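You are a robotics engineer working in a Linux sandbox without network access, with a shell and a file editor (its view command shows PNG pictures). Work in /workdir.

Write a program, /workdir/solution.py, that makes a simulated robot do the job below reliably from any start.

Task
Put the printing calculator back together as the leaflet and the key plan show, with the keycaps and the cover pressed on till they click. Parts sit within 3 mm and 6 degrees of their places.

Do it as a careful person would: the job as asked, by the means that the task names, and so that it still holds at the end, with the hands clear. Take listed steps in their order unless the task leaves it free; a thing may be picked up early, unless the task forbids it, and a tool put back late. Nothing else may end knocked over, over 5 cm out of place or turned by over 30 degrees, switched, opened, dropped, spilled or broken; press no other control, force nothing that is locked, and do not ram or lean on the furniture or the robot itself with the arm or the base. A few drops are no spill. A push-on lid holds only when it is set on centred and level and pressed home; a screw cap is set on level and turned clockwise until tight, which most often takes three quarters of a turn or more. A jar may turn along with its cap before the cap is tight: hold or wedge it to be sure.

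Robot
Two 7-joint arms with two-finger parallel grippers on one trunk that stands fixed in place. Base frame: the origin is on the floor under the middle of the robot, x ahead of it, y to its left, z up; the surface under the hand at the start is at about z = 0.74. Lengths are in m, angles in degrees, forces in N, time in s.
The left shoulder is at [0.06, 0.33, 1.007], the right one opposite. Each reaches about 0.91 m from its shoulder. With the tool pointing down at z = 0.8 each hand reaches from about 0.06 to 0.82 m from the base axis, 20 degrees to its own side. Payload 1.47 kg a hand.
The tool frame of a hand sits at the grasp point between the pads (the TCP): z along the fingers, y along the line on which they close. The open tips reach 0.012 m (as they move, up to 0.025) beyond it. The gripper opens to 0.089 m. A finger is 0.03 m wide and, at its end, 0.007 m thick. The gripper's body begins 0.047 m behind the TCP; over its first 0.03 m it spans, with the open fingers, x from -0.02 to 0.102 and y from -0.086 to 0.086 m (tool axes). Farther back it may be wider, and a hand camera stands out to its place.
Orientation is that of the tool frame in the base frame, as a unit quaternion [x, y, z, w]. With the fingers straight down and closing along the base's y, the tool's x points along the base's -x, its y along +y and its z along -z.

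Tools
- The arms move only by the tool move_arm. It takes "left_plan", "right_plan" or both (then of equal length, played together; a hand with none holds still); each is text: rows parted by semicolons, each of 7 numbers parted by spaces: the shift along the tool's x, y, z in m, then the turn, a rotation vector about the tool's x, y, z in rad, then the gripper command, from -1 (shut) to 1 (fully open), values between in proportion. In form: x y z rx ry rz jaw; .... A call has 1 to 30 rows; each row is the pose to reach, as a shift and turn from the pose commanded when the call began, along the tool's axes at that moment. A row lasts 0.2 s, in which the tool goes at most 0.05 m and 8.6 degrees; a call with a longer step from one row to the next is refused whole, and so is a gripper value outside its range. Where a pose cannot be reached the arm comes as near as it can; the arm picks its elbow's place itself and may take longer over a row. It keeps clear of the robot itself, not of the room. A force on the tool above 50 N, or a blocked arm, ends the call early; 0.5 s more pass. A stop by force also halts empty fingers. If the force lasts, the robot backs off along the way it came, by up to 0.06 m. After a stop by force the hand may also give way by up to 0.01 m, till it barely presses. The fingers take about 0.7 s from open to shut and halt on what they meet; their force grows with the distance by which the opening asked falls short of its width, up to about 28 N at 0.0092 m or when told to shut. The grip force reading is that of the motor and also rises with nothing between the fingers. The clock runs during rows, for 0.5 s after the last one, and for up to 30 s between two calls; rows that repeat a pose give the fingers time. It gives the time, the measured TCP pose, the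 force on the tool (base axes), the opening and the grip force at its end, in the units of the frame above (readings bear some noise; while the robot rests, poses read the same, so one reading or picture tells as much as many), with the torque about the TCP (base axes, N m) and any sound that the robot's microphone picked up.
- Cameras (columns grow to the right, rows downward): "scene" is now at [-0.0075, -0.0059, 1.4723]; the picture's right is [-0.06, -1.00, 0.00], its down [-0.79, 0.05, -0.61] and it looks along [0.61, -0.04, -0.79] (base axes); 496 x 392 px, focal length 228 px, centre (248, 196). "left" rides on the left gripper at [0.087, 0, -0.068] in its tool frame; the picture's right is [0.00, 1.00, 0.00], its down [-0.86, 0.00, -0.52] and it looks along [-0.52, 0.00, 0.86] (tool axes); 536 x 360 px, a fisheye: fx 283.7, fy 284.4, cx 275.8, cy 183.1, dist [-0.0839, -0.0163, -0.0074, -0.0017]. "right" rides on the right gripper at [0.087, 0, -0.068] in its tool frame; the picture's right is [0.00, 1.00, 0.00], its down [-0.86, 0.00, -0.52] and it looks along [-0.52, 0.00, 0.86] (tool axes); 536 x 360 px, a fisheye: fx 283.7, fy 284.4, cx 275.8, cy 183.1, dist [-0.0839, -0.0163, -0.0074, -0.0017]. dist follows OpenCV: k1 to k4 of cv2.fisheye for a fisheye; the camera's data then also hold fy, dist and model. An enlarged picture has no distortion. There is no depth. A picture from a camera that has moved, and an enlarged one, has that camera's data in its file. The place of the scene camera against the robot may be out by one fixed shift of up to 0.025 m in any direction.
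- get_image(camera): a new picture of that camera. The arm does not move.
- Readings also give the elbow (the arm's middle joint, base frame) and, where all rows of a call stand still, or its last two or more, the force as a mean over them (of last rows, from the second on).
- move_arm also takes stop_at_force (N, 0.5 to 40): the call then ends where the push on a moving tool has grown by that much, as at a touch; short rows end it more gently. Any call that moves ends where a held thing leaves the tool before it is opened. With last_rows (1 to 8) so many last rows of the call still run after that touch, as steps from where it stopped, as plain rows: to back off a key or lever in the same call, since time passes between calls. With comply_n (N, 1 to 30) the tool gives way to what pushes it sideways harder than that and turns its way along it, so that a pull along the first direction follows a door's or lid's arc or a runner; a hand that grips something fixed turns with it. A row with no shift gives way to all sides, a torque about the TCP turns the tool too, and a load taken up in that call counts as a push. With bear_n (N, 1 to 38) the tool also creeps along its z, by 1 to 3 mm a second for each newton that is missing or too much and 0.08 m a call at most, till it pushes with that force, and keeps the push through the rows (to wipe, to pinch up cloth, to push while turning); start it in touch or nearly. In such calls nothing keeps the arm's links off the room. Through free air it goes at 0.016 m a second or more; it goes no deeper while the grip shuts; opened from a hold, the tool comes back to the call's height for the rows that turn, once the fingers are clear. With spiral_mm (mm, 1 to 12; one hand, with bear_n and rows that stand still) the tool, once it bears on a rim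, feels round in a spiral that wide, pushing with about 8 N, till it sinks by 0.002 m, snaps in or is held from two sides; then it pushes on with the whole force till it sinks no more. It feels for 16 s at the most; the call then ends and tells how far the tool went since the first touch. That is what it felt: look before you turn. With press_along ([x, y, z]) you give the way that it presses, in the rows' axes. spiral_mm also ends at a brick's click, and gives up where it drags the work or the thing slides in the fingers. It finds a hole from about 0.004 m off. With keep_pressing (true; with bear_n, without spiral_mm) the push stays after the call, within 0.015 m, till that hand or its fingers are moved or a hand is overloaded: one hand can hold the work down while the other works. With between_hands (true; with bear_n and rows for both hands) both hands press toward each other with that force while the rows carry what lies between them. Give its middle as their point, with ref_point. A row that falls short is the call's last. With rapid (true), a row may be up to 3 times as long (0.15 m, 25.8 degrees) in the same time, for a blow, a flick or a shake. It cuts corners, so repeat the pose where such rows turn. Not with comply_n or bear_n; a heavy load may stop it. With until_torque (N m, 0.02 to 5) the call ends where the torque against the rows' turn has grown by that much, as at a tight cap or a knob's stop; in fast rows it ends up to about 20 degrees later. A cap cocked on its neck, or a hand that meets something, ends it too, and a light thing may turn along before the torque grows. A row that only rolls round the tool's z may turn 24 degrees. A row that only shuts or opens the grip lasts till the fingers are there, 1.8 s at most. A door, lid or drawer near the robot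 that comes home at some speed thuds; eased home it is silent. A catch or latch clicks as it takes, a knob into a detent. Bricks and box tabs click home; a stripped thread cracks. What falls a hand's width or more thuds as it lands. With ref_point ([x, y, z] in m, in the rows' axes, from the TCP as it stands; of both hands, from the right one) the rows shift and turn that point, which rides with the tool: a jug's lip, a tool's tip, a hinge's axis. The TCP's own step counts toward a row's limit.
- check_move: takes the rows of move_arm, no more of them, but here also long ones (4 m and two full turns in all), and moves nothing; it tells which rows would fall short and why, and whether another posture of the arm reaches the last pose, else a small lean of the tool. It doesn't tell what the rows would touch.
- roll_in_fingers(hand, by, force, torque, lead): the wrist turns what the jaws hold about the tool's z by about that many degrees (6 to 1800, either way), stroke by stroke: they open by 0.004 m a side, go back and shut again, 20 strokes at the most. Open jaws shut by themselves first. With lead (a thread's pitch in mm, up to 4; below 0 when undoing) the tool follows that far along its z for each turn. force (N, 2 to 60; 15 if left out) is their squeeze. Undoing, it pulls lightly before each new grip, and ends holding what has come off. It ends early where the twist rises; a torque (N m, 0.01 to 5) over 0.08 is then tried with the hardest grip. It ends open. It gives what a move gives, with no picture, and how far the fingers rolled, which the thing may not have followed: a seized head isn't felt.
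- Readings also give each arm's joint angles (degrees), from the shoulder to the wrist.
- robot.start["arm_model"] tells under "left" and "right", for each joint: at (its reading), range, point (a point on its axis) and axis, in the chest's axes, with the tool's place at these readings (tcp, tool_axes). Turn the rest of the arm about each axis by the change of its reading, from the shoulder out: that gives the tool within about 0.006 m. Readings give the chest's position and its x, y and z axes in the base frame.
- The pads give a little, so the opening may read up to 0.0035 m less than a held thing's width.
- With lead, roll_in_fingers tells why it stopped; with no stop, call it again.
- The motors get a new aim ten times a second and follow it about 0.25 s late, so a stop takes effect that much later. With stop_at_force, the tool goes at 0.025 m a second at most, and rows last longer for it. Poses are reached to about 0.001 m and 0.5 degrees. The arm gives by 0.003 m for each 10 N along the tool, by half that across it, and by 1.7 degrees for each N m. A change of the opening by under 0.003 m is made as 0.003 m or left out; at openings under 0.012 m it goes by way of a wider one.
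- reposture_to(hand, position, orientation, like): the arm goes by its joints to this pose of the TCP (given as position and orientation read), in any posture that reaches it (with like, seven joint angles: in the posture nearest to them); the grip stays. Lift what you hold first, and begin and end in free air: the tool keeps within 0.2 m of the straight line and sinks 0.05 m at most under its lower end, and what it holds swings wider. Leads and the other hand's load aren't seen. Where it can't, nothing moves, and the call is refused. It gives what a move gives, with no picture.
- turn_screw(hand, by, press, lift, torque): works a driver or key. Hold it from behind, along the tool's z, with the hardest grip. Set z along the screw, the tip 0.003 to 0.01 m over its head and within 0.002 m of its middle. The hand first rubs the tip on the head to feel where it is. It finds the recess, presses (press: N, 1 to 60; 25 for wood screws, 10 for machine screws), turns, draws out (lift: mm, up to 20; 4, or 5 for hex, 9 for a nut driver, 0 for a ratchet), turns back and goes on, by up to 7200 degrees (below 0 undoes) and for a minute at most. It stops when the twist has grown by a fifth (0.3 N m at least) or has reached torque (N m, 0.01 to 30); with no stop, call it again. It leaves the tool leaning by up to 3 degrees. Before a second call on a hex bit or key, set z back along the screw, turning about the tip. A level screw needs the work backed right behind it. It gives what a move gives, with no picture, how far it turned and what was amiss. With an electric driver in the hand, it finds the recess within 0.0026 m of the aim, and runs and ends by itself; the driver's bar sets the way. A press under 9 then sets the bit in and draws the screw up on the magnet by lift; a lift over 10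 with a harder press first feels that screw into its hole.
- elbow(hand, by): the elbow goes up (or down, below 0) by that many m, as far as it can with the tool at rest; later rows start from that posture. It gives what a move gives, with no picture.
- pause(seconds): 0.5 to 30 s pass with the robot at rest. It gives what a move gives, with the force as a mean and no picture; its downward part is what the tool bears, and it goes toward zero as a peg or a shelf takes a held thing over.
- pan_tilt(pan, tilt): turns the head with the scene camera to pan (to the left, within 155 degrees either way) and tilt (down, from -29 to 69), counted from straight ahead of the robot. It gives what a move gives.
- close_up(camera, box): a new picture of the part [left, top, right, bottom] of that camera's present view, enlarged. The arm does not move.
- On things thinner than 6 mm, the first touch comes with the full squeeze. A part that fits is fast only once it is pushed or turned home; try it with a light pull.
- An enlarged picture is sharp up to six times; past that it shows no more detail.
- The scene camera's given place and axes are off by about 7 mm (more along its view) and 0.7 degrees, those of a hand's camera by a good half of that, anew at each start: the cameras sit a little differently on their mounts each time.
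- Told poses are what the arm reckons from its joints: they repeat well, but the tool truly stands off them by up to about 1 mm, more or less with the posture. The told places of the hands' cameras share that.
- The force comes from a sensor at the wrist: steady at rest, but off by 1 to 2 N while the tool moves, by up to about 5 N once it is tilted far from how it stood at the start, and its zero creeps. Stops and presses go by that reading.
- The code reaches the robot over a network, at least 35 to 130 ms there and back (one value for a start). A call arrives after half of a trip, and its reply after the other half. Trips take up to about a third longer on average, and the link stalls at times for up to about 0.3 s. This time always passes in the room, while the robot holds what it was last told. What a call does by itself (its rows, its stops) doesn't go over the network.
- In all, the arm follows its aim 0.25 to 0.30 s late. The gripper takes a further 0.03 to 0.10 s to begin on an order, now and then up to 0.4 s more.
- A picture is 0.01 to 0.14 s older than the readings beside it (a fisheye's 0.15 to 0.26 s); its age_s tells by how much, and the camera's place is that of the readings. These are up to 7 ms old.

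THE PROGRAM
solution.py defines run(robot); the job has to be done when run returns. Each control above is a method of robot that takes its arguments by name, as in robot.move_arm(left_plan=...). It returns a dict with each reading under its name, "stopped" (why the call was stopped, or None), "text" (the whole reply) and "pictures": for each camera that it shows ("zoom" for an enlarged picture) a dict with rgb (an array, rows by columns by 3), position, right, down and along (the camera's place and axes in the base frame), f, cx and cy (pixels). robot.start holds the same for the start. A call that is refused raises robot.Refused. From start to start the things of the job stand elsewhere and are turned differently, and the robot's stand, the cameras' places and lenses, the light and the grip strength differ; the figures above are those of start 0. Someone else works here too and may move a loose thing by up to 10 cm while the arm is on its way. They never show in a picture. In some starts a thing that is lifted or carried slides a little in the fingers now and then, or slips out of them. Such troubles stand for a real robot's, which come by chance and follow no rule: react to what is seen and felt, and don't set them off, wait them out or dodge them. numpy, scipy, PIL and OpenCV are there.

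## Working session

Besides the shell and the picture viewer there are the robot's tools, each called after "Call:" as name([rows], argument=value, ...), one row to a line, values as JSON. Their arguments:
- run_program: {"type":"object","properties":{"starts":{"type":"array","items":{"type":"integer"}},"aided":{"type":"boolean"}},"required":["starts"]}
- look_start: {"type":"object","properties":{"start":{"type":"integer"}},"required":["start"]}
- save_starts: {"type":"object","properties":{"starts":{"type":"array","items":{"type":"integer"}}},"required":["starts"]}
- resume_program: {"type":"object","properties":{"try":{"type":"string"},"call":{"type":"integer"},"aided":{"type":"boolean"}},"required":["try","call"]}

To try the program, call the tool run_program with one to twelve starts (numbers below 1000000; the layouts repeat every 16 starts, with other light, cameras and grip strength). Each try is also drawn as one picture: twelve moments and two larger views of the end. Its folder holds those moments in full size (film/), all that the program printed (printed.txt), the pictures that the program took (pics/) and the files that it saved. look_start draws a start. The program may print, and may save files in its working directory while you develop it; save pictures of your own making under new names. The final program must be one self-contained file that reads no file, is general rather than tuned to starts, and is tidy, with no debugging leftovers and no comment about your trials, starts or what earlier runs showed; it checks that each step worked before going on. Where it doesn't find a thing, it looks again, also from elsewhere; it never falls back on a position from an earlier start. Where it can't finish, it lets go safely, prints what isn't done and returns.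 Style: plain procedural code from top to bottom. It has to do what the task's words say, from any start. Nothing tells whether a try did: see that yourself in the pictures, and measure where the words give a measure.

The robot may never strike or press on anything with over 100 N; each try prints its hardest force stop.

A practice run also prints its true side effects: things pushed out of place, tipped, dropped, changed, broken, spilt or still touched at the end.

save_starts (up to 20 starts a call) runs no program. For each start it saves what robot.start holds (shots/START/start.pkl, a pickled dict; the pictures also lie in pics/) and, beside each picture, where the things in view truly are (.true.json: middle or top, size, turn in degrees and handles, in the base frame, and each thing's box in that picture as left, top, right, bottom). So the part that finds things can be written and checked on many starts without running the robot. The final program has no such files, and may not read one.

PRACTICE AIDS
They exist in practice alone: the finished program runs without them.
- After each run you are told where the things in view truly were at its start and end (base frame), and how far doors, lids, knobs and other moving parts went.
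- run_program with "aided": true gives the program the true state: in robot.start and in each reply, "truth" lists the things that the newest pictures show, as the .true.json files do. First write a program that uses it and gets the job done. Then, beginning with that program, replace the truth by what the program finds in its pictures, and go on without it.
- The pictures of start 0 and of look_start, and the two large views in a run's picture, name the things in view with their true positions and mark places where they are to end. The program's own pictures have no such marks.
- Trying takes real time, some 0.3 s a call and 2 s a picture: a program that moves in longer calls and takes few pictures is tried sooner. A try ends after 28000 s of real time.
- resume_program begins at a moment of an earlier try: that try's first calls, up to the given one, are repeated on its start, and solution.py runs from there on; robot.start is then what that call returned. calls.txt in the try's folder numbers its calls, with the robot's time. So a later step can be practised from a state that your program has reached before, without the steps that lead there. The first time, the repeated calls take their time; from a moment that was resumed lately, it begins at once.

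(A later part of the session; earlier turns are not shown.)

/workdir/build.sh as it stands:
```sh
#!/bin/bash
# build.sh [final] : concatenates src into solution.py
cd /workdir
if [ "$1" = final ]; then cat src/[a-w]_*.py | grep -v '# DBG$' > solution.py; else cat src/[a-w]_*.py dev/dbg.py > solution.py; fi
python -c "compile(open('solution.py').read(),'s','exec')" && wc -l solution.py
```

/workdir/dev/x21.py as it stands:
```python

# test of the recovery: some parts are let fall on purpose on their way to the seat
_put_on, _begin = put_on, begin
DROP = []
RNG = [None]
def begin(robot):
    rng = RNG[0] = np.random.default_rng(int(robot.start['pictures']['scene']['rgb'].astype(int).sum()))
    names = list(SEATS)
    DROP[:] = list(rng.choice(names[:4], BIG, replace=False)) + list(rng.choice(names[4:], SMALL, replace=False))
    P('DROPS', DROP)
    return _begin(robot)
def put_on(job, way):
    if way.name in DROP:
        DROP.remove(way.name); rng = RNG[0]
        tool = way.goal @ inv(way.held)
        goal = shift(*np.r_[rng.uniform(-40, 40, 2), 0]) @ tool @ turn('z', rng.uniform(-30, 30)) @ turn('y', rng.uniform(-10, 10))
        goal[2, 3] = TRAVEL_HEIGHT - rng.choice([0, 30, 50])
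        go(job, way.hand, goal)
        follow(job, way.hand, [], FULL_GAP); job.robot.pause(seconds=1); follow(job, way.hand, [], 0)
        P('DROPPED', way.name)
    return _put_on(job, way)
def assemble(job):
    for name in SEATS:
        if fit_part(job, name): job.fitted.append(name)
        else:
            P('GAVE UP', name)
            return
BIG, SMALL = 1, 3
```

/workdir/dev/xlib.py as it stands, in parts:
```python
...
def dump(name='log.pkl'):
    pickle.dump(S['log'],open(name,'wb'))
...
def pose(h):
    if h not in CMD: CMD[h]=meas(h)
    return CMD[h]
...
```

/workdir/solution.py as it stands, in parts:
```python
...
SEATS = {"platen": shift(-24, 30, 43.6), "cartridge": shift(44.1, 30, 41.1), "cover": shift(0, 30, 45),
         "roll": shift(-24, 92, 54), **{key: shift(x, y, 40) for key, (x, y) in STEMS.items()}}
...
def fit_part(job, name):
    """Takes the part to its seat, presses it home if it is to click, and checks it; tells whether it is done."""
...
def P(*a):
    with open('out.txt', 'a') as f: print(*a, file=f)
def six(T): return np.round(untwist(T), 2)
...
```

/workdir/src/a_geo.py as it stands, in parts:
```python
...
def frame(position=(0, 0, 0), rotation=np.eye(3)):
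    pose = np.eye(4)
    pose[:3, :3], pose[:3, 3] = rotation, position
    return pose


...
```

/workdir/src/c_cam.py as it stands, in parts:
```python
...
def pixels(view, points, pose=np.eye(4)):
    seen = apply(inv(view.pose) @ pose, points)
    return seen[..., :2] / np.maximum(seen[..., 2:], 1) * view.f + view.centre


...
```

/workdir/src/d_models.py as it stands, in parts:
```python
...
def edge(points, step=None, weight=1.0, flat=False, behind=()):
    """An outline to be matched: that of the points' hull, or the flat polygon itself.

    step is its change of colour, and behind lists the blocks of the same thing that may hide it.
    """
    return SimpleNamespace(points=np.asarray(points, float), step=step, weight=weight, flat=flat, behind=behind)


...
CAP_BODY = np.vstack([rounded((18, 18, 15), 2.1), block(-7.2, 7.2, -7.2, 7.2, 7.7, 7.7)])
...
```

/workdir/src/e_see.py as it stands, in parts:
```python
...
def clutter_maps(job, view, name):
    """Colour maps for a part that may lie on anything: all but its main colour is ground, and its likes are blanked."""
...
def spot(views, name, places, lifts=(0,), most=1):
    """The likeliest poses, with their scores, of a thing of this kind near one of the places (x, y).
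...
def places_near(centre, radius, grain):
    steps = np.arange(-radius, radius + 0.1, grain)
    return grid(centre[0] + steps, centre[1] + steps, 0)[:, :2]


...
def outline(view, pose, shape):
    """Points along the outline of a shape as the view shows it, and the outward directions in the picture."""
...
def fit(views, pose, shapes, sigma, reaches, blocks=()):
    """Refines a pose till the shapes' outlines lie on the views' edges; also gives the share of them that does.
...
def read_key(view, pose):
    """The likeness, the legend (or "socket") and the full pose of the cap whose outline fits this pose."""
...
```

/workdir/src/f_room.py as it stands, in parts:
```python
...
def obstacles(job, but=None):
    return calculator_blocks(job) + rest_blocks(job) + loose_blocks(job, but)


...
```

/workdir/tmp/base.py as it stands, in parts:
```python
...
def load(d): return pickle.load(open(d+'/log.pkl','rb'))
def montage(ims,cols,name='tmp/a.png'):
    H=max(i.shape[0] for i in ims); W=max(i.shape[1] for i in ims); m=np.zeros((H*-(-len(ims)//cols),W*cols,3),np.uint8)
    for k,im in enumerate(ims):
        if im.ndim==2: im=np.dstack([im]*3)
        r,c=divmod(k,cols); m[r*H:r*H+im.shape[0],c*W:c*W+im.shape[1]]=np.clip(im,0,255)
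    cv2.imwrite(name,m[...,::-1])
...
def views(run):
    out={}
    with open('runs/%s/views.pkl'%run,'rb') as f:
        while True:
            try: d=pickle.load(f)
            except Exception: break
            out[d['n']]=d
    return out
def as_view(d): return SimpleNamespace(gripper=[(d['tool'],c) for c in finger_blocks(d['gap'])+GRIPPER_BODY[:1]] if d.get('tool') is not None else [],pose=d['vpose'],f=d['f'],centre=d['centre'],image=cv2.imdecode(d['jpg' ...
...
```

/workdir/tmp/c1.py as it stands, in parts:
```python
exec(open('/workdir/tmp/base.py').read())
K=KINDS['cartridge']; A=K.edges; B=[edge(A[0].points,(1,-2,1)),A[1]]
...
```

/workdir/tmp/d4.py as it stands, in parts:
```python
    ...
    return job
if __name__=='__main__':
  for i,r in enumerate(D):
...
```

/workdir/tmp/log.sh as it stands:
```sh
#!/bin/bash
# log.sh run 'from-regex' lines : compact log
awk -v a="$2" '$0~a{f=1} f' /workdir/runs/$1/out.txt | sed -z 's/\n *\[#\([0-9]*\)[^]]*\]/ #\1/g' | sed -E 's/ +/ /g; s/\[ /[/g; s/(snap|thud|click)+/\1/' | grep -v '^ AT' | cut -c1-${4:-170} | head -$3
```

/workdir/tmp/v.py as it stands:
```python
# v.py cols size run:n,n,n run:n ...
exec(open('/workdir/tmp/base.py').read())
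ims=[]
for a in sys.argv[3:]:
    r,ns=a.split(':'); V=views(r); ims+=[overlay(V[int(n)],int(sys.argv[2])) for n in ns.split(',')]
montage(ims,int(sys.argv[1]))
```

View /workdir/tmp/a.png

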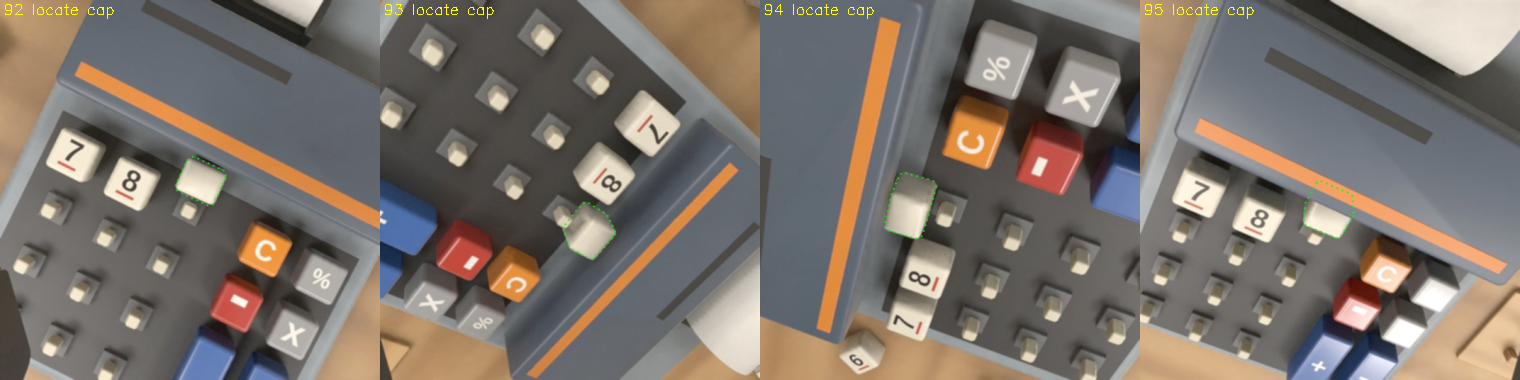

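```bash
cd /workdir && python - <<'E'
s=open('dev/x21.py').read()
s=s[:s.index('def assemble')]+'''LOST = []
ATTEMPTS = 5
def missing(job):
    return [name for name in SEATS if name not in job.fitted and name not in job.loose and name not in LOST]
def assemble(job):
    for name in SEATS:
        if fit_part(job, name): job.fitted.append(name)
        else:
            P('GAVE UP', name, name in job.loose and (six(inv(job.calculator) @ job.loose[name]), job.loose[name][2, :3]))
            if name in job.loose:
                with open('stuck.pkl', 'ab') as f: _pk.dump(dict(name=name, loose=dict(job.loose), fitted=list(job.fitted), calculator=job.calculator), f)
            LOST.append(name)
BIG, SMALL = 2, 4
'''
open('dev/x21.py','w').write(s)
E
./build.sh && cat dev/x21.py >> solution.py
```

```text
1714 solution.py
```

Call:
run_program(starts=[46,47,48,49,50,51,52,53])

```text
start 46: the program ran to its end; ended at 6499 s after 3790 calls; force stops 0; side effects: calc key double zero on the floor; calc key one on the floor; picture: runs/019_start46/film.png
truly, at the start (base frame, m): printing calculator middle [0.581, -0.058, 0.765], turned -94.0 degrees; platen roller middle [0.58, -0.289, 0.752], turned -154.0 degrees; ink cartridge middle [0.435, -0.205, 0.751], turned 2.0 degrees; tally roll middle [0.712, -0.214, 0.764], turned 13.0 degrees; number keycap middle [0.462, 0.312, 0.747], turned -147.0 degrees; number keycap middle [0.682, 0.343, 0.747], turned -103.0 degrees; number keycap middle [0.478, 0.086, 0.747], turned 37.0 degrees; number keycap middle [0.701, 0.218, 0.747], turned -169.0 degrees; number keycap middle [0.596, 0.067, 0.747], turned 24.0 degrees; number keycap middle [0.464, 0.161, 0.747], turned 168.0 degrees; number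 keycap middle [0.642, 0.197, 0.747], turned 12.0 degrees; number keycap middle [0.565, 0.281, 0.747], turned -33.0 degrees; number keycap middle [0.612, 0.246, 0.747], turned -145.0 degrees; number keycap middle [0.597, 0.131, 0.747], turned 175.0 degrees; number keycap middle [0.518, 0.262, 0.747], turned 75.0 degrees; number keycap middle [0.522, 0.131, 0.747], turned -160.0 degrees
truly, at the end (base frame, m): printing calculator middle [0.581, -0.058, 0.765], turned -94.0 degrees; platen roller middle [0.613, -0.038, 0.784], turned -94.0 degrees; ink cartridge middle [0.608, -0.104, 0.781], turned 86.0 degrees; tally roll middle [0.675, -0.042, 0.794], turned 86.0 degrees; number keycap middle [0.573, -0.037, 0.792], turned -101.0 degrees; number keycap middle [0.553, -0.119, 0.009], turned -72.0 degrees; number keycap middle [-0.166, -0.543, 0.007], turned 33.0 degrees; number keycap middle [0.562, -0.026, 0.78], turned -94.0 degrees; number keycap middle [0.506, -0.049, 0.78], turned -94.0 degrees; number keycap middle [0.564, 0.001, 0.78], turned -94.0 degrees; number keycap middle [0.479, -0.047, 0.78], turned -94.0 degrees; number keycap middle [0.537, 0.003, 0.78], turned -95.0 degrees; number keycap middle [0.56, -0.053, 0.78], turned -93.0 degrees; number keycap middle [0.508, -0.022, 0.78], turned -94.0 degrees; number keycap middle [0.483, 0.007, 0.78], turned -94.0 degrees; number keycap middle [0.533, -0.051, 0.78], turned -95.0 degrees
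Not fitted: 5, 1, 00

start 47: the program ran to its end; ended at 2056 s after 1462 calls; force stops 0; side effects: none; picture: runs/019_start47/film.png
truly, at the start (base frame, m): printing calculator middle [0.54, 0.064, 0.765], turned -176.0 degrees; platen roller middle [0.72, -0.096, 0.748], turned -156.0 degrees; ink cartridge middle [0.43, -0.149, 0.751], turned -91.0 degrees; tally roll middle [0.457, -0.247, 0.764], turned 102.0 degrees; number keycap middle [0.695, 0.003, 0.747], turned -65.0 degrees; number keycap middle [0.413, 0.185, 0.747], turned 150.0 degrees; number keycap middle [0.733, 0.232, 0.747], turned -129.0 degrees; number keycap middle [0.658, 0.354, 0.747], turned 160.0 degrees; number keycap middle [0.74, 0.302, 0.747], turned 170.0 degrees; number keycap middle [0.498, 0.333, 0.747], turned 156.0 degrees; number keycap middle [0.678, 0.206, 0.747], turned 128.0 degrees; number keycap middle [0.457, 0.271, 0.747], turned 106.0 degrees; number keycap middle [0.408, 0.0, 0.747], turned -107.0 degrees; number keycap middle [0.5, 0.261, 0.747], turned -89.0 degrees; number keycap middle [0.747, 0.138, 0.747], turned 134.0 degrees; number keycap middle [0.645, 0.277, 0.747], turned 26.0 degrees
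truly, at the end (base frame, m): printing calculator middle [0.54, 0.064, 0.765], turned -176.0 degrees; platen roller middle [0.558, 0.018, 0.778], turned -175.0 degrees; ink cartridge middle [0.499, 0.03, 0.781], turned -176.0 degrees; tally roll middle [0.573, -0.026, 0.794], turned -175.0 degrees; number keycap middle [0.564, 0.168, 0.78], turned -174.0 degrees; number keycap middle [0.593, 0.144, 0.78], turned -176.0 degrees; number keycap middle [0.57, 0.088, 0.78], turned -176.0 degrees; number keycap middle [0.539, 0.139, 0.78], turned -175.0 degrees; number keycap middle [0.597, 0.09, 0.78], turned -176.0 degrees; number keycap middle [0.537, 0.166, 0.78], turned -176.0 degrees; number keycap middle [0.595, 0.117, 0.78], turned -176.0 degrees; number keycap middle [0.546, 0.071, 0.779], turned 177.0 degrees; number keycap middle [0.566, 0.141, 0.78], turned -175.0 degrees; number keycap middle [0.59, 0.17, 0.78], turned -177.0 degrees; number keycap middle [0.541, 0.112, 0.78], turned -176.0 degrees; printer cover middle [0.543, 0.033, 0.785], turned -176.0 degrees
Not fitted: platen, 9

start 48: the program ran to its end; ended at 6723 s after 3792 calls; force stops 0; side effects: calc key double zero on the floor; picture: runs/019_start48/film.png
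truly, at the start (base frame, m): printing calculator middle [0.545, 0.0, 0.765], turned -90.0 degrees; platen roller middle [0.523, -0.156, 0.751], turned 69.0 degrees; ink cartridge middle [0.618, -0.264, 0.751], turned 113.0 degrees; tally roll middle [0.467, -0.415, 0.764], turned 0.0 degrees; number keycap middle [0.457, 0.298, 0.747], turned -180.0 degrees; number keycap middle [0.551, 0.42, 0.747], turned -39.0 degrees; number keycap middle [0.43, 0.252, 0.747], turned 34.0 degrees; number keycap middle [0.518, 0.298, 0.747], turned 9.0 degrees; number keycap middle [0.408, 0.169, 0.747], turned -5.0 degrees; number keycap middle [0.595, 0.123, 0.747], turned 92.0 degrees; number keycap middle [0.438, 0.211, 0.747], turned 115.0 degrees; number keycap middle [0.385, 0.076, 0.747], turned -138.0 degrees; number keycap middle [0.713, 0.088, 0.747], turned -178.0 degrees; number keycap middle [0.535, 0.245, 0.747], turned 59.0 degrees; number keycap middle [0.646, 0.147, 0.747], turned -52.0 degrees; number keycap middle [0.57, 0.197, 0.747], turned -78.0 degrees
truly, at the end (base frame, m): 
Not fitted: 6, 00

start 49: the program ran to its end; ended at 2211 s after 1442 calls; force stops 0; side effects: none; picture: runs/019_start49/film.png
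truly, at the start (base frame, m): printing calculator middle [0.594, -0.117, 0.765], turned -92.0 degrees; platen roller middle [0.46, -0.278, 0.748], turned 48.0 degrees; ink cartridge middle [0.724, -0.261, 0.751], turned -169.0 degrees; tally roll middle [0.504, -0.488, 0.764], turned 156.0 degrees; number keycap middle [0.704, 0.012, 0.747], turned -15.0 degrees; number keycap middle [0.513, 0.071, 0.747], turned -88.0 degrees; number keycap middle [0.654, 0.326, 0.747], turned 57.0 degrees; number keycap middle [0.567, 0.074, 0.747], turned 33.0 degrees; number keycap middle [0.583, 0.228, 0.747], turned -75.0 degrees; number keycap middle [0.431, -0.079, 0.747], turned 34.0 degrees; number keycap middle [0.648, 0.033, 0.747], turned 87.0 degrees; number keycap middle [0.684, 0.109, 0.747], turned -71.0 degrees; number keycap middle [0.57, 0.119, 0.747], turned -123.0 degrees; number keycap middle [0.621, 0.276, 0.747], turned 169.0 degrees; number keycap middle [0.682, 0.174, 0.747], turned -45.0 degrees; number keycap middle [0.552, 0.164, 0.747], turned -156.0 degrees
truly, at the end (base frame, m): printing calculator middle [0.594, -0.117, 0.765], turned -92.0 degrees; platen roller middle [0.626, -0.093, 0.784], turned 88.0 degrees; ink cartridge middle [0.624, -0.162, 0.781], turned 88.0 degrees; tally roll middle [0.687, -0.097, 0.794], turned 88.0 degrees; number keycap middle [0.547, -0.085, 0.78], turned -92.0 degrees; number keycap middle [0.493, -0.082, 0.78], turned -91.0 degrees; number keycap middle [0.521, -0.057, 0.78], turned -92.0 degrees; number keycap middle [0.574, -0.086, 0.78], turned -92.0 degrees; number keycap middle [0.519, -0.11, 0.78], turned -90.0 degrees; number keycap middle [0.575, -0.059, 0.78], turned -91.0 degrees; number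 keycap middle [0.492, -0.109, 0.78], turned -93.0 degrees; number keycap middle [0.548, -0.058, 0.78], turned -92.0 degrees; number keycap middle [0.573, -0.113, 0.78], turned -92.0 degrees; number keycap middle [0.52, -0.084, 0.78], turned -92.0 degrees; number keycap middle [0.494, -0.055, 0.78], turned -92.0 degrees; number keycap middle [0.546, -0.112, 0.78], turned -92.0 degrees
All parts are in their seats.

start 50: the program ran to its end; ended at 2339 s after 1702 calls; force stops 0; side effects: none; picture: runs/019_start50/film.png
truly, at the start (base frame, m): printing calculator middle [0.602, -0.012, 0.765], turned -90.0 degrees; platen roller middle [0.732, -0.197, 0.748], turned -49.0 degrees; ink cartridge middle [0.775, 0.093, 0.751], turned -179.0 degrees; tally roll middle [0.633, -0.356, 0.766], turned -28.0 degrees; number keycap middle [0.469, 0.299, 0.747], turned 69.0 degrees; number keycap middle [0.626, 0.112, 0.747], turned -21.0 degrees; number keycap middle [0.594, 0.216, 0.747], turned 135.0 degrees; number keycap middle [0.68, 0.202, 0.747], turned 133.0 degrees; number keycap middle [0.542, 0.154, 0.747], turned -19.0 degrees; number keycap middle [0.543, 0.196, 0.747], turned -71.0 degrees; number keycap middle [0.806, 0.193, 0.747], turned 77.0 degrees; number keycap middle [0.697, 0.275, 0.747], turned 166.0 degrees; number keycap middle [0.808, 0.148, 0.747], turned 102.0 degrees; number keycap middle [0.696, 0.122, 0.747], turned 86.0 degrees; number keycap middle [0.608, 0.263, 0.747], turned 89.0 degrees; number keycap middle [0.65, 0.347, 0.747], turned 19.0 degrees
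truly, at the end (base frame, m): printing calculator middle [0.602, -0.012, 0.765], turned -90.0 degrees; platen roller middle [0.632, 0.014, 0.784], turned 90.0 degrees; ink cartridge middle [0.633, -0.056, 0.781], turned 90.0 degrees; tally roll middle [0.695, 0.012, 0.794], turned -90.0 degrees; number keycap middle [0.554, 0.019, 0.78], turned -89.0 degrees; number keycap middle [0.509, 0.004, 0.781], turned -91.0 degrees; number keycap middle [0.527, 0.046, 0.78], turned -90.0 degrees; number keycap middle [0.581, 0.019, 0.78], turned -90.0 degrees; number keycap middle [0.527, -0.008, 0.78], turned -92.0 degrees; number keycap middle [0.581, 0.046, 0.78], turned -89.0 degrees; number keycap middle [0.515, 0.139, 0.747], turned 30.0 degrees; number keycap middle [0.554, 0.046, 0.78], turned -90.0 degrees; number keycap middle [0.589, -0.022, 0.781], turned -89.0 degrees; number keycap middle [0.527, 0.019, 0.78], turned -91.0 degrees; number keycap middle [0.5, 0.046, 0.78], turned -90.0 degrees; number keycap middle [0.554, -0.008, 0.78], turned -90.0 degrees
Not fitted: 9, 00, .

start 51: the program ran to its end; ended at 1728 s after 1205 calls; force stops 0; side effects: none; picture: runs/019_start51/film.png
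truly, at the start (base frame, m): printing calculator middle [0.647, 0.063, 0.765], turned -95.0 degrees; platen roller middle [0.5, -0.265, 0.748], turned -170.0 degrees; ink cartridge middle [0.76, 0.196, 0.751], turned -12.0 degrees; tally roll middle [0.498, -0.13, 0.764], turned -1.0 degrees; number keycap middle [0.55, 0.217, 0.747], turned 60.0 degrees; number keycap middle [0.808, 0.132, 0.747], turned 11.0 degrees; number keycap middle [0.526, 0.3, 0.747], turned 146.0 degrees; number keycap middle [0.658, 0.392, 0.747], turned -40.0 degrees; number keycap middle [0.503, 0.419, 0.747], turned -36.0 degrees; number keycap middle [0.653, 0.317, 0.747], turned 106.0 degrees; number keycap middle [0.583, 0.266, 0.747], turned -51.0 degrees; number keycap middle [0.663, 0.212, 0.747], turned 115.0 degrees; number keycap middle [0.519, -0.059, 0.747], turned -152.0 degrees; number keycap middle [0.488, 0.114, 0.747], turned 127.0 degrees; number keycap middle [0.739, 0.339, 0.747], turned -11.0 degrees; number keycap middle [0.592, 0.217, 0.747], turned -83.0 degrees
truly, at the end (base frame, m): printing calculator middle [0.647, 0.063, 0.765], turned -95.0 degrees; platen roller middle [0.679, 0.086, 0.784], turned -95.0 degrees; ink cartridge middle [0.673, 0.016, 0.781], turned -95.0 degrees; tally roll middle [0.742, 0.079, 0.794], turned 85.0 degrees; number keycap middle [0.601, 0.098, 0.78], turned -95.0 degrees; number keycap middle [0.548, 0.103, 0.78], turned -96.0 degrees; number keycap middle [0.577, 0.127, 0.78], turned -95.0 degrees; number keycap middle [0.628, 0.096, 0.78], turned -95.0 degrees; number keycap middle [0.572, 0.073, 0.78], turned -93.0 degrees; number keycap middle [0.631, 0.123, 0.78], turned -95.0 degrees; number keycap middle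 [0.545, 0.076, 0.78], turned -94.0 degrees; number keycap middle [0.604, 0.125, 0.78], turned -98.0 degrees; number keycap middle [0.626, 0.069, 0.78], turned -95.0 degrees; number keycap middle [0.575, 0.1, 0.78], turned -95.0 degrees; number keycap middle [0.55, 0.129, 0.78], turned -95.0 degrees; number keycap middle [0.599, 0.071, 0.78], turned -95.0 degrees
All parts are in their seats.

start 52: the program ran to its end; ended at 2240 s after 1466 calls; force stops 0; side effects: calc key two on the floor; picture: runs/019_start52/film.png
truly, at the start (base frame, m): printing calculator middle [0.697, -0.073, 0.765], turned -89.0 degrees; platen roller middle [0.843, -0.266, 0.748], turned -59.0 degrees; ink cartridge middle [0.569, -0.207, 0.751], turned -154.0 degrees; tally roll middle [0.535, -0.294, 0.764], turned -19.0 degrees; number keycap middle [0.61, 0.164, 0.747], turned 162.0 degrees; number keycap middle [0.773, 0.072, 0.747], turned 70.0 degrees; number keycap middle [0.617, 0.108, 0.747], turned 87.0 degrees; number keycap middle [0.768, 0.295, 0.747], turned -78.0 degrees; number keycap middle [0.678, 0.351, 0.747], turned 67.0 degrees; number keycap middle [0.533, 0.047, 0.747], turned -6.0 degrees; number keycap middle [0.527, -0.007, 0.747], turned 19.0 degrees; number keycap middle [0.866, 0.111, 0.747], turned -114.0 degrees; number keycap middle [0.687, 0.082, 0.747], turned -103.0 degrees; number keycap middle [0.671, 0.146, 0.747], turned 57.0 degrees; number keycap middle [0.624, 0.22, 0.747], turned 170.0 degrees; number keycap middle [0.706, 0.302, 0.747], turned 132.0 degrees
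truly, at the end (base frame, m): printing calculator middle [0.697, -0.073, 0.765], turned -89.0 degrees; platen roller middle [0.727, -0.05, 0.784], turned 91.0 degrees; ink cartridge middle [0.729, -0.117, 0.781], turned -90.0 degrees; tally roll middle [0.79, -0.047, 0.794], turned -89.0 degrees; number keycap middle [0.649, -0.042, 0.78], turned -89.0 degrees; number keycap middle [0.595, -0.042, 0.78], turned -90.0 degrees; number keycap middle [0.621, -0.015, 0.78], turned -89.0 degrees; number keycap middle [0.676, -0.042, 0.78], turned -88.0 degrees; number keycap middle [0.622, -0.069, 0.78], turned -90.0 degrees; number keycap middle [0.675, -0.015, 0.78], turned -89.0 degrees; number keycap middle [0.595, -0.069, 0.78], turned -90.0 degrees; number keycap middle [0.648, -0.015, 0.78], turned -89.0 degrees; number keycap middle [0.676, -0.069, 0.78], turned -89.0 degrees; number keycap middle [-0.03, -0.273, 0.009], turned -155.0 degrees; number keycap middle [0.594, -0.015, 0.78], turned -89.0 degrees; number keycap middle [0.649, -0.069, 0.78], turned -89.0 degrees
Not fitted: 2

start 53: the program ran to its end; ended at 3393 s after 2096 calls; force stops 0; side effects: none; picture: runs/019_start53/film.png
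truly, at the start (base frame, m): printing calculator middle [0.585, -0.103, 0.765], turned -92.0 degrees; platen roller middle [0.398, -0.011, 0.748], turned 83.0 degrees; ink cartridge middle [0.504, -0.501, 0.751], turned -139.0 degrees; tally roll middle [0.591, -0.25, 0.764], turned -27.0 degrees; number keycap middle [0.537, 0.032, 0.747], turned 138.0 degrees; number keycap middle [0.53, 0.111, 0.747], turned 172.0 degrees; number keycap middle [0.486, 0.048, 0.747], turned 28.0 degrees; number keycap middle [0.398, 0.339, 0.747], turned -19.0 degrees; number keycap middle [0.659, 0.114, 0.747], turned -121.0 degrees; number keycap middle [0.416, 0.146, 0.747], turned -137.0 degrees; number keycap middle [0.533, 0.244, 0.747], turned 177.0 degrees; number keycap middle [0.456, 0.24, 0.747], turned -42.0 degrees; number keycap middle [0.412, -0.096, 0.747], turned -127.0 degrees; number keycap middle [0.672, 0.281, 0.747], turned 141.0 degrees; number keycap middle [0.672, 0.185, 0.747], turned -132.0 degrees; number keycap middle [0.374, 0.082, 0.747], turned 160.0 degrees
truly, at the end (base frame, m): printing calculator middle [0.584, -0.103, 0.765], turned -92.0 degrees; platen roller middle [0.616, -0.078, 0.784], turned 88.0 degrees; ink cartridge middle [0.613, -0.147, 0.781], turned -92.0 degrees; tally roll middle [0.678, -0.083, 0.794], turned -92.0 degrees; number keycap middle [0.537, -0.07, 0.78], turned -91.0 degrees; number keycap middle [0.483, -0.068, 0.78], turned -92.0 degrees; number keycap middle [0.511, -0.042, 0.78], turned -95.0 degrees; number keycap middle [0.564, -0.071, 0.78], turned -92.0 degrees; number keycap middle [0.55, -0.082, 0.796], turned -27.0 degrees; number keycap middle [0.565, -0.044, 0.78], turned -92.0 degrees; number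 keycap middle [0.482, -0.095, 0.78], turned -92.0 degrees; number keycap middle [0.538, -0.043, 0.78], turned -93.0 degrees; number keycap middle [0.563, -0.098, 0.78], turned -90.0 degrees; number keycap middle [0.51, -0.069, 0.78], turned -92.0 degrees; number keycap middle [0.484, -0.041, 0.78], turned -92.0 degrees; number keycap middle [0.536, -0.097, 0.78], turned -92.0 degrees
Not fitted: 3
```

```bash
cd /workdir; cat > tmp/s1.py <<'E'
import re,sys,glob
for d in sorted(glob.glob('/workdir/runs/%s_start*'%sys.argv[1])):
    L=open(d+'/out.txt').read().split('\n'); out=[]; att={}; 
    for l in L:
        m=re.match(r'===== (\S+) (\d+) ',l)
        if m: att[m[1]]=int(m[2])
    dropped=[l.split()[1] for l in L if l.startswith('DROPPED')]
    gave={l.split()[2]:' '.join(l.split()[3:]) for l in L if l.startswith('GAVE')}
    print(d[-7:],' '.join('%s%s:%d%s'%(n,'*'*(n in dropped),a,'X' if n in gave else '') for n,a in att.items() if a or n in dropped or n in gave))
    for n,g in gave.items(): print('      ',n,g)
E
python tmp/s1.py 019
```

```text
start46 platen*:1 cartridge:1 cover*:1 5*:1X 1*:1X 2*:1 00*:1X
       5 False
       1 False
       00 False
start47 platen*:1X cartridge*:1 7*:2 9*:4X 6*:2 00*:1
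       platen False
       9 (array([ -5.25, -7.7 , 38.99, 8.35, 125.71, 120.33]), array([-0. , 1. , -0.04]))
start48 cartridge*:1 roll*:1 5*:1 6*:1X 0*:1 00*:1X
       6 False
       00 False
start49 cartridge*:3 cover*:1 8:1 9*:2 5*:1 6*:1 3:1 .*:2
start50 cover*:1 roll*:1 9*:4X 4*:2 5*:3 00*:4X .:4X
       9 (array([ 10.1 , -14.55, 40.24, 89.06, 9.36, -8.21]), array([-0.19, 0.98, 0.01]))
       00 (array([ -19.72, -94.55, 41.9 , -104.43, 61.82, 92.74]), array([-0.97, 0.15, -0.19]))
       . (array([-150.95, -87.97, 7.9 , 0.21, -0.16, 119.77]), array([-0., 0., 1.]))
start51 cartridge*:1 cover:1 roll*:1 6*:1 1*:2 3*:1 00*:1
start52 platen*:2 cover*:1 7*:1 4*:1 6*:1 2*:2X
       2 False
start53 cover*:1 roll*:1 9*:1 4:1 1*:1 3*:1X .*:1
       3 False
```

```bash
cd /workdir && tmp/log.sh 019_start53 'DROPPED 3' 24 170 | grep -v "calc share"; echo; tmp/log.sh 019_start46 'DROPPED 5' 24 170| grep -v "calc share"; echo; tmp/log.sh 019_start48 'DROPPED 6' 14 170| grep -v "calc share"; echo; tmp/log.sh 019_start47 'DROPPED platen' 34 170| grep -v "calc share"
```

```text
DROPPED 3
 arrived l t 1335.4 err [-0.01 0.01 0.15] 0.24 F [0.4, -0.7, 0.5] gap 0.0 q 
 put down l t 1335.4 err [-0.01 0.01 0.15] 0.24 F [0.4, -0.7, 0.5] gap 0.0 q 
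 FAILED 3
===== 3 1 1335.4
 calculator found 0.9135338345864662
 rest 0.7596790194511414
survey: kept ['0', '00', '.'] leads [('cap', [758.0, -131.0])] #205
 spotted 0.6452996134757996
 located cap 1 share 0.41 [759.49 -129.81 747.5 -0. -0. 73.62] off [0.99 1.19 -0. ] up [0. -0. 1.] #206
 read 1 0.43 facing [1.]
 spotted 0.656035304069519
 located cap 1 share 0.25 [760.89 -131.21 747.51 0. 0. 79.54] off [2.39 -0.21 0.01] up [0. 0. 1.] #207
 read 7 0.48 facing [0.8]
 spotted 0.6419695019721985
 located cap 1 share 0.45 [759.07 -130.48 747.51 -0. -0. 79.66] off [0.57 0.52 0.01] up [0. -0. 1.] #208
 read 7 0.04 facing [0.8]
 spotted 0.5126723647117615
 located cap 1 share 0.27 [761.14 -130.85 747.49 -0. 0. 79.8 ] off [2.64 0.15 -0.01] up [-0. 0. 1.] #209
 read 7 0.33 facing [0.96]
 spotted 0.5654747188091278
 located cap 4 share 0.30 [759.2 -129.98 748.51 66.14 53.19 57.86] off [0.7 1.02 1.01] up [-0.06 0.98 0.17] #210 #211 #212 #213
 read 1 0.48 facing [0.19 -0.4 0.14 0.4 ]
 on calculator cap [(0.57, [-21.0, -40.0, 42.0]), (0.33, [67.0, -49.0, 42.0])] #214

DROPPED 5
 arrived l t 791.0 err [-0.28 -0.36 0.36] 0.23 F [0.2, -0.2, -0.2] gap 0.0 q 
 put down l t 791.0 err [-0.28 -0.36 0.36] 0.23 F [0.2, -0.2, -0.2] gap 0.0 q 
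 FAILED 5
===== 5 1 791.0
 calculator found 0.9454545454545454
 rest 0.8043842911720276
survey: kept ['00', '.', '2', '1', '6', '3', '0'] leads [] #107
 on calculator cap [(0.53, [-21.0, -13.0, 42.0]), (0.33, [67.0, -47.0, 42.0])] #108
 spotted 0.5090679712593555
 located cap 4 share 0.46 [573.46 -32.5 788.68 -15.89 -130.94 113.11] off [2.04 3.08 6.18] up [-0.04 -0.99 -0.15] #113 #114 #115 #116
 read . 0.26 facing [0.08 0.27 -0.48 0.47]
 on calculator cap [(0.83, [-19.0, -8.0, 43.0]), (0.35, [61.0, -55.0, 43.0])] #117
 spotted 0.5002300590276718
 located cap 4 share 0.38 [573.04 -34.13 790.78 -6.34 -34.12 163.72] off [-3.22 3.04 8.28] up [-0.03 -0.4 0.92] #122 #123 #124 #125
 read . 0.35 facing [0.9 0.69 0.96 0.62]

DROPPED 6
 arrived l t 1097.2 err [0.02 0.18 0.33] 0.19 F [-0.6, 0.1, 0.1] gap 0.0 q 
 put down l t 1097.2 err [0.02 0.18 0.33] 0.19 F [-0.6, 0.1, 0.1] gap 0.0 q 
 FAILED 6
===== 6 1 1097.2
 calculator found 0.9782178217821782
 rest 0.697458803653717
survey: kept ['0', '3', '1', '2', '.', '00'] leads [] #146
 on calculator cap [(0.8, [-12.0, -43.0, 42.0]), (0.36, [58.0, -115.0, 42.0])] #147
 spotted 0.7606197893619537

DROPPED platen
 arrived r t 219.2 err [0.24 0.55 -0.06] 0.24 F [0.2, -0.5, -0.1] gap 0.0 q 
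 put down r t 219.2 err [0.24 0.55 -0.06] 0.24 F [0.2, -0.5, -0.1] gap 0.0 q 
 FAILED platen
===== platen 1 219.2
 calculator found 0.8602620087336245
 rest 0.680702805519104
survey: kept ['cover', 'roll', 'cartridge', '.', '0', '6', '5', '3', '1', '8', '9', '00', '4', '2', '7'] leads [('cap', [718.0, 228.0])] #19
 on calculator platen [(0.71, [-24.0, 110.0, 43.0]), (0.64, [-51.0, -74.0, 43.0])] #20
 spotted 0.4111369028687477
 located platen 4 share 0.45 [572.41 -45.39 778.74 0.04 -0.94 4.47] off [-1.51 0.05 -4.26] up [0.02 0. 1. ] #25 #26 #27 #28
 spotted 0.48541177064180374
 located platen 4 share 0.24 [589.75 162.16 767.43 -2.27 -2.66 -62.03] off [2.49 21.53 -15.57] up [0.06 -0.01 1. ] #33 #34 #35 #36
 on calculator platen [(0.68, [-51.0, -55.0, 43.0]), (0.63, [-24.0, 94.0, 44.0])] #37
 spotted 0.5186003223061562
 located platen 4 share 0.36 [597.95 108.33 777.59 -0.67 -2.74 95.33] off [9.28 -13.7 -5.41] up [0.02 -0.04 1. ] #42 #43 #44 #45
 spotted 0.48425665497779846
 located platen 4 share 0.43 [570.44 -6.89 768.85 2.93 -15.09 -174.63] off [-2.73 21.6 -14.15] up [-0.03 0.17 0.98] #50 #51 #52 #53
```

```bash
cd /workdir && tmp/log.sh 019_start53 'DROPPED 3' 34 170 | grep -v "calc share" | tail -8; tmp/log.sh 019_start48 'DROPPED 6' 24 170| grep -v "calc share" | tail -10; python tmp/v.py 5 300 019_start53:206,219,220,221,222 019_start46:108,113,114,115,116 019_start48:147,152,153,154,155 019_start47:20,37,42,43,44
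```

```text
 spotted 0.5654747188091278
 located cap 4 share 0.30 [759.2 -129.98 748.51 66.14 53.19 57.86] off [0.7 1.02 1.01] up [-0.06 0.98 0.17] #210 #211 #212 #213
 read 1 0.48 facing [0.19 -0.4 0.14 0.4 ]
 on calculator cap [(0.57, [-21.0, -40.0, 42.0]), (0.33, [67.0, -49.0, 42.0])] #214
 spotted 0.3486279174685478
 located cap 4 share 0.44 [549.21 -83.33 796.94 40.6 -78.58 80.08] off [4.21 -2.06 14.44] up [0.91 -0.36 0.18] #219 #220 #221 #222
 read 0 0.33 facing [-0.2 0.03 -0.75 0.21]
 on calculator cap [(0.48, [-13.0, -34.0, 42.0]), (0.48, [-79.0, 120.0, 42.0])] #223
 rest 0.697458803653717
survey: kept ['0', '3', '1', '2', '.', '00'] leads [] #146
 on calculator cap [(0.8, [-12.0, -43.0, 42.0]), (0.36, [58.0, -115.0, 42.0])] #147
 spotted 0.7606197893619537
 located cap 4 share 0.44 [504.34 11.3 784.15 -82.12 1.56 -6.66] off [0.27 -0.02 1.65] up [0.05 -0.99 0.14] #152 #153 #154 #155
 read 1 0.36 facing [0.12 0.7 -0.16 -0.14]
 on calculator cap [(0.86, [-12.0, -44.0, 42.0]), (0.41, [55.0, -49.0, 42.0])] #156
 spotted 0.76207035779953
 located cap 4 share 0.39 [504.56 11.26 784.32 -70.18 52.92 51.15] off [2.32 -0.61 1.82] up [-0.93 -0.36 0.1 ] #161 #162 #163 #164
 read . 0.30 facing [0.09 0.67 -0.19 -0.17]
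```

View /workdir/tmp/a.png

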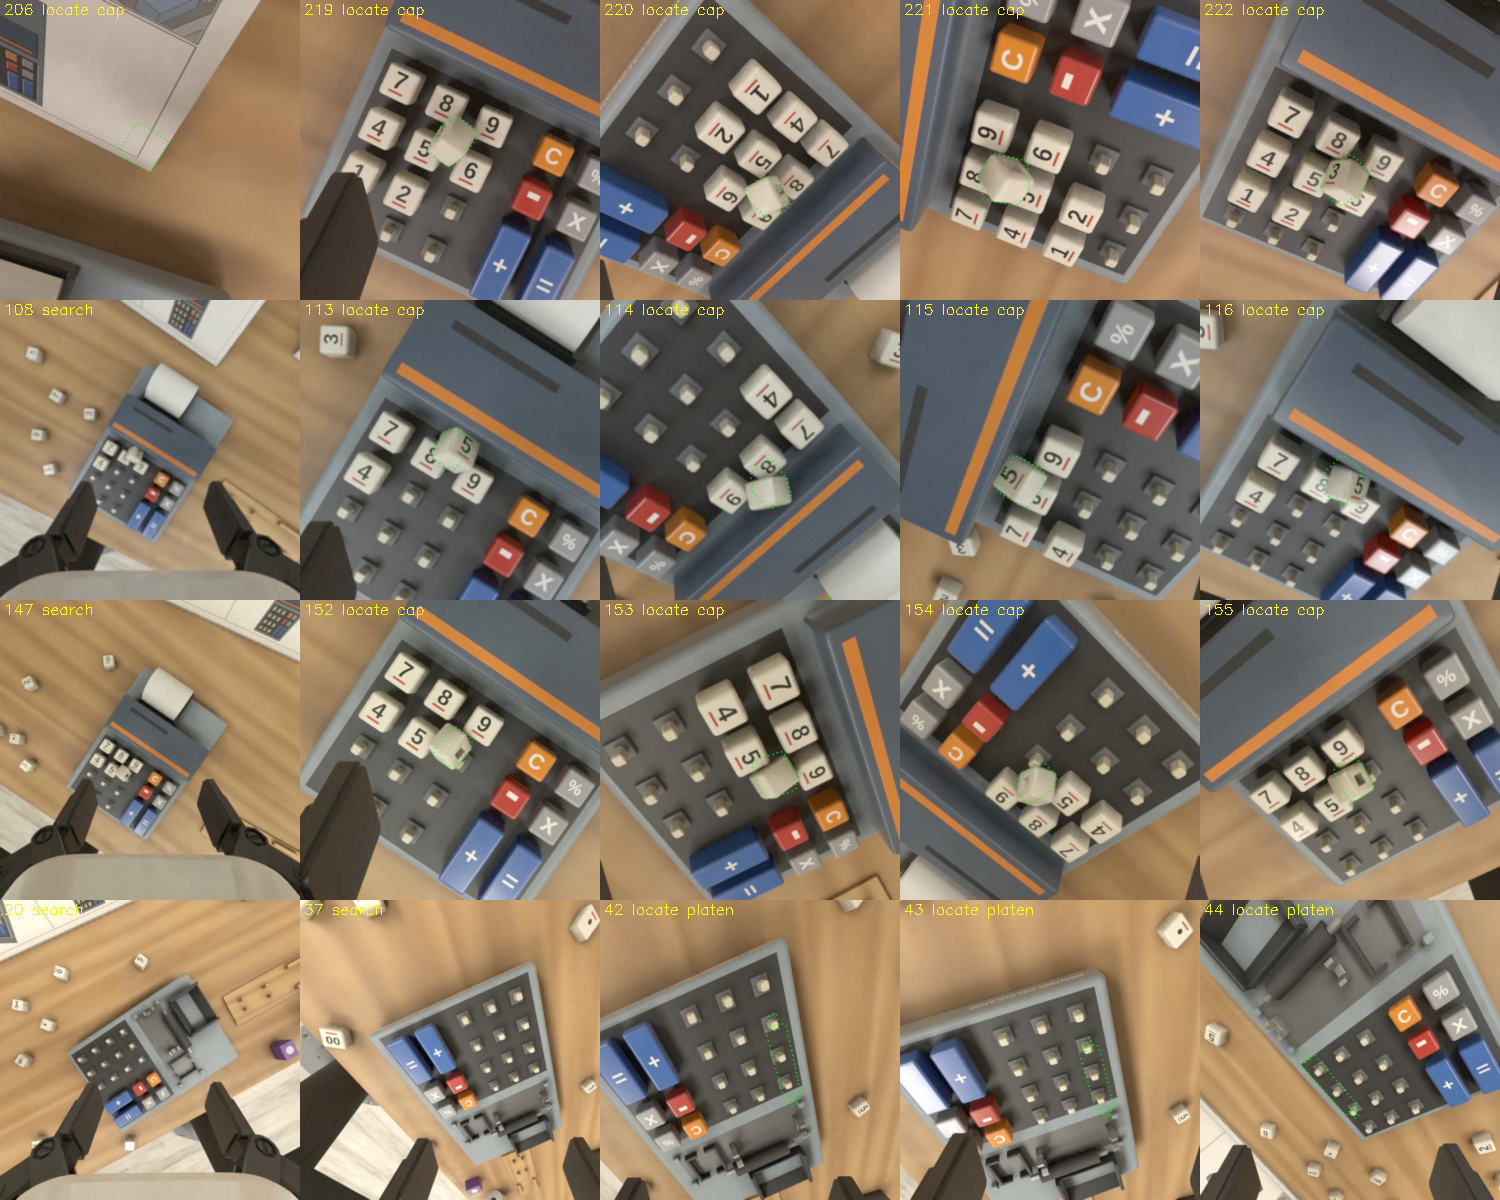

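```bash
cd /workdir && cat > tmp/w1.py <<'E'
exec(open('/workdir/tmp/base.py').read())
CASES={'53':('019_start53',(219,220,221,222),218,12,(550,-82,796)),'46':('019_start46',(113,114,115,116),112,8,(573,-37,792)),'48':('019_start48',(152,153,154,155),151,9,(504,11,784))}
import functools
def case(k):
    fn='tmp/case%s.pkl'%k
    run,ns,c,nf,at=CASES[k]
    if not os.path.exists(fn):
        V=views(run); pickle.dump(([V[n] for n in ns],V[c]['pose']),open(fn,'wb'))
    ds,calc=pickle.load(open(fn,'rb'))
    job=SimpleNamespace(calculator=calc,fitted=list(SEATS)[:nf],loose={},rest=None,map=None)
    return job,[as_view(d) for d in ds],ds[0]['extra'],np.array(at)
def show(vs,pose,shapes,size=300):
    out=[]
    for view in vs:
        im=np.clip(255*(view.image/255)**0.75,0,255).astype(np.uint8).copy()
        c=pixels(view,pose[:3,3]); im=cv2.resize(cv2.getRectSubPix(im,(150,150),(float(c[0])-.5,float(c[1])-.5)),(size,size),interpolation=cv2.INTER_CUBIC)
        for s in shapes:
            p,_=outline(view,pose,s)
            for a in ((pixels(view,p,pose)-c)*size/150+size/2)[::2]: cv2.circle(im,tuple((a*16-8).astype(int)),16,(0,255,0),-1,16,4)
        out.append(im)
    return out
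if __name__=='__main__':
  ims=[]
  for k in CASES:
    job,vs,guess,at=case(k)
    for v in vs: v.colours=clutter_maps(job,v,'cap')
    s=spot(vs,'cap',places_near(guess[:2,3],20,1.5),range(0,64,4))[0]
    print(k,'spot',s[0],s[1][:3,3],at)
    E=[edge(CAP_BODY)]; res=[]; t0=time.time(); bl=obstacles(job)
    for R in Rotation.random(80,random_state=1).as_matrix():
        p=fit(vs,frame(s[1][:3,3],R),E,(8,8,8,30,30,30),(6,4,3),bl)[0]
        p,sh=fit(vs,p,E,(8,8,8,10,10,10),(2.5,1.5,0.8,0.5),bl)
        res.append((sh,p))
    res.sort(key=lambda r:-r[0]); print(time.time()-t0)
    for sh,p in res[:6]:
        r=max((read_key(v,p) for v in vs),key=lambda r:r[0]); print('  %.2f'%sh,p[:3,3],p[2,:3],r[1],'%.2f'%r[0])
    ims+=show(vs,res[0][1],E)
  montage(ims,4)
E
timeout 500 python tmp/w1.py
```

```text
53 spot 0.350009486079216 [547.5  -83.27 795.5 ] [550 -82 796]
6.298197031021118
  0.72 [548.83 -82.97 796.48] [-0.67 -0.71 -0.2 ] 3 0.96
  0.71 [548.83 -82.95 796.48] [ 0.71 -0.67 -0.19] 3 0.96
  0.60 [549.13 -83.1  796.54] [-0.59  0.79  0.17] 3 0.89
  0.55 [549.16 -83.07 796.16] [0.82 0.53 0.22] 3 0.79
  0.54 [548.98 -83.27 795.72] [-0.31  0.21  0.93] . 0.30
  0.53 [549.04 -83.84 797.46] [-0.69 -0.72  0.05] 3 0.53
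46 spot 0.5119420513510704 [573.91 -36.08 787.5 ] [573 -37 792]
5.528429746627808
  0.83 [574.05 -35.73 792.31] [0.49 0.58 0.65] 5 0.84
  0.82 [573.99 -35.79 792.45] [-0.49 -0.52  0.7 ] 5 0.82
  0.82 [573.99 -35.78 792.48] [-0.52  0.5   0.69] 5 0.83
  0.82 [573.99 -35.79 792.44] [0.49 0.52 0.7 ] 5 0.82
  0.82 [573.99 -35.78 792.47] [-0.52  0.5   0.69] 5 0.83
  0.82 [573.99 -35.78 792.48] [ 0.52 -0.5   0.69] 5 0.83
48 spot 0.759042963385582 [502.06  10.82 779.5 ] [504  11 784]
5.186506748199463
  0.71 [504.04  13.02 787.31] [-0.81 -0.39  0.44] socket 0.93
  0.71 [504.04  12.97 787.71] [ 0.47 -0.77  0.43] socket 0.93
  0.69 [503.95  12.87 787.87] [-0.46 -0.78 -0.42] socket 0.93
  0.66 [504.12  12.84 787.69] [-0.8   0.44 -0.41] socket 0.92
  0.65 [504.13  12.84 787.69] [ 0.8  -0.44 -0.41] socket 0.92
  0.60 [504.36  12.92 787.85] [ 0.5   0.74 -0.44] socket 0.92
```

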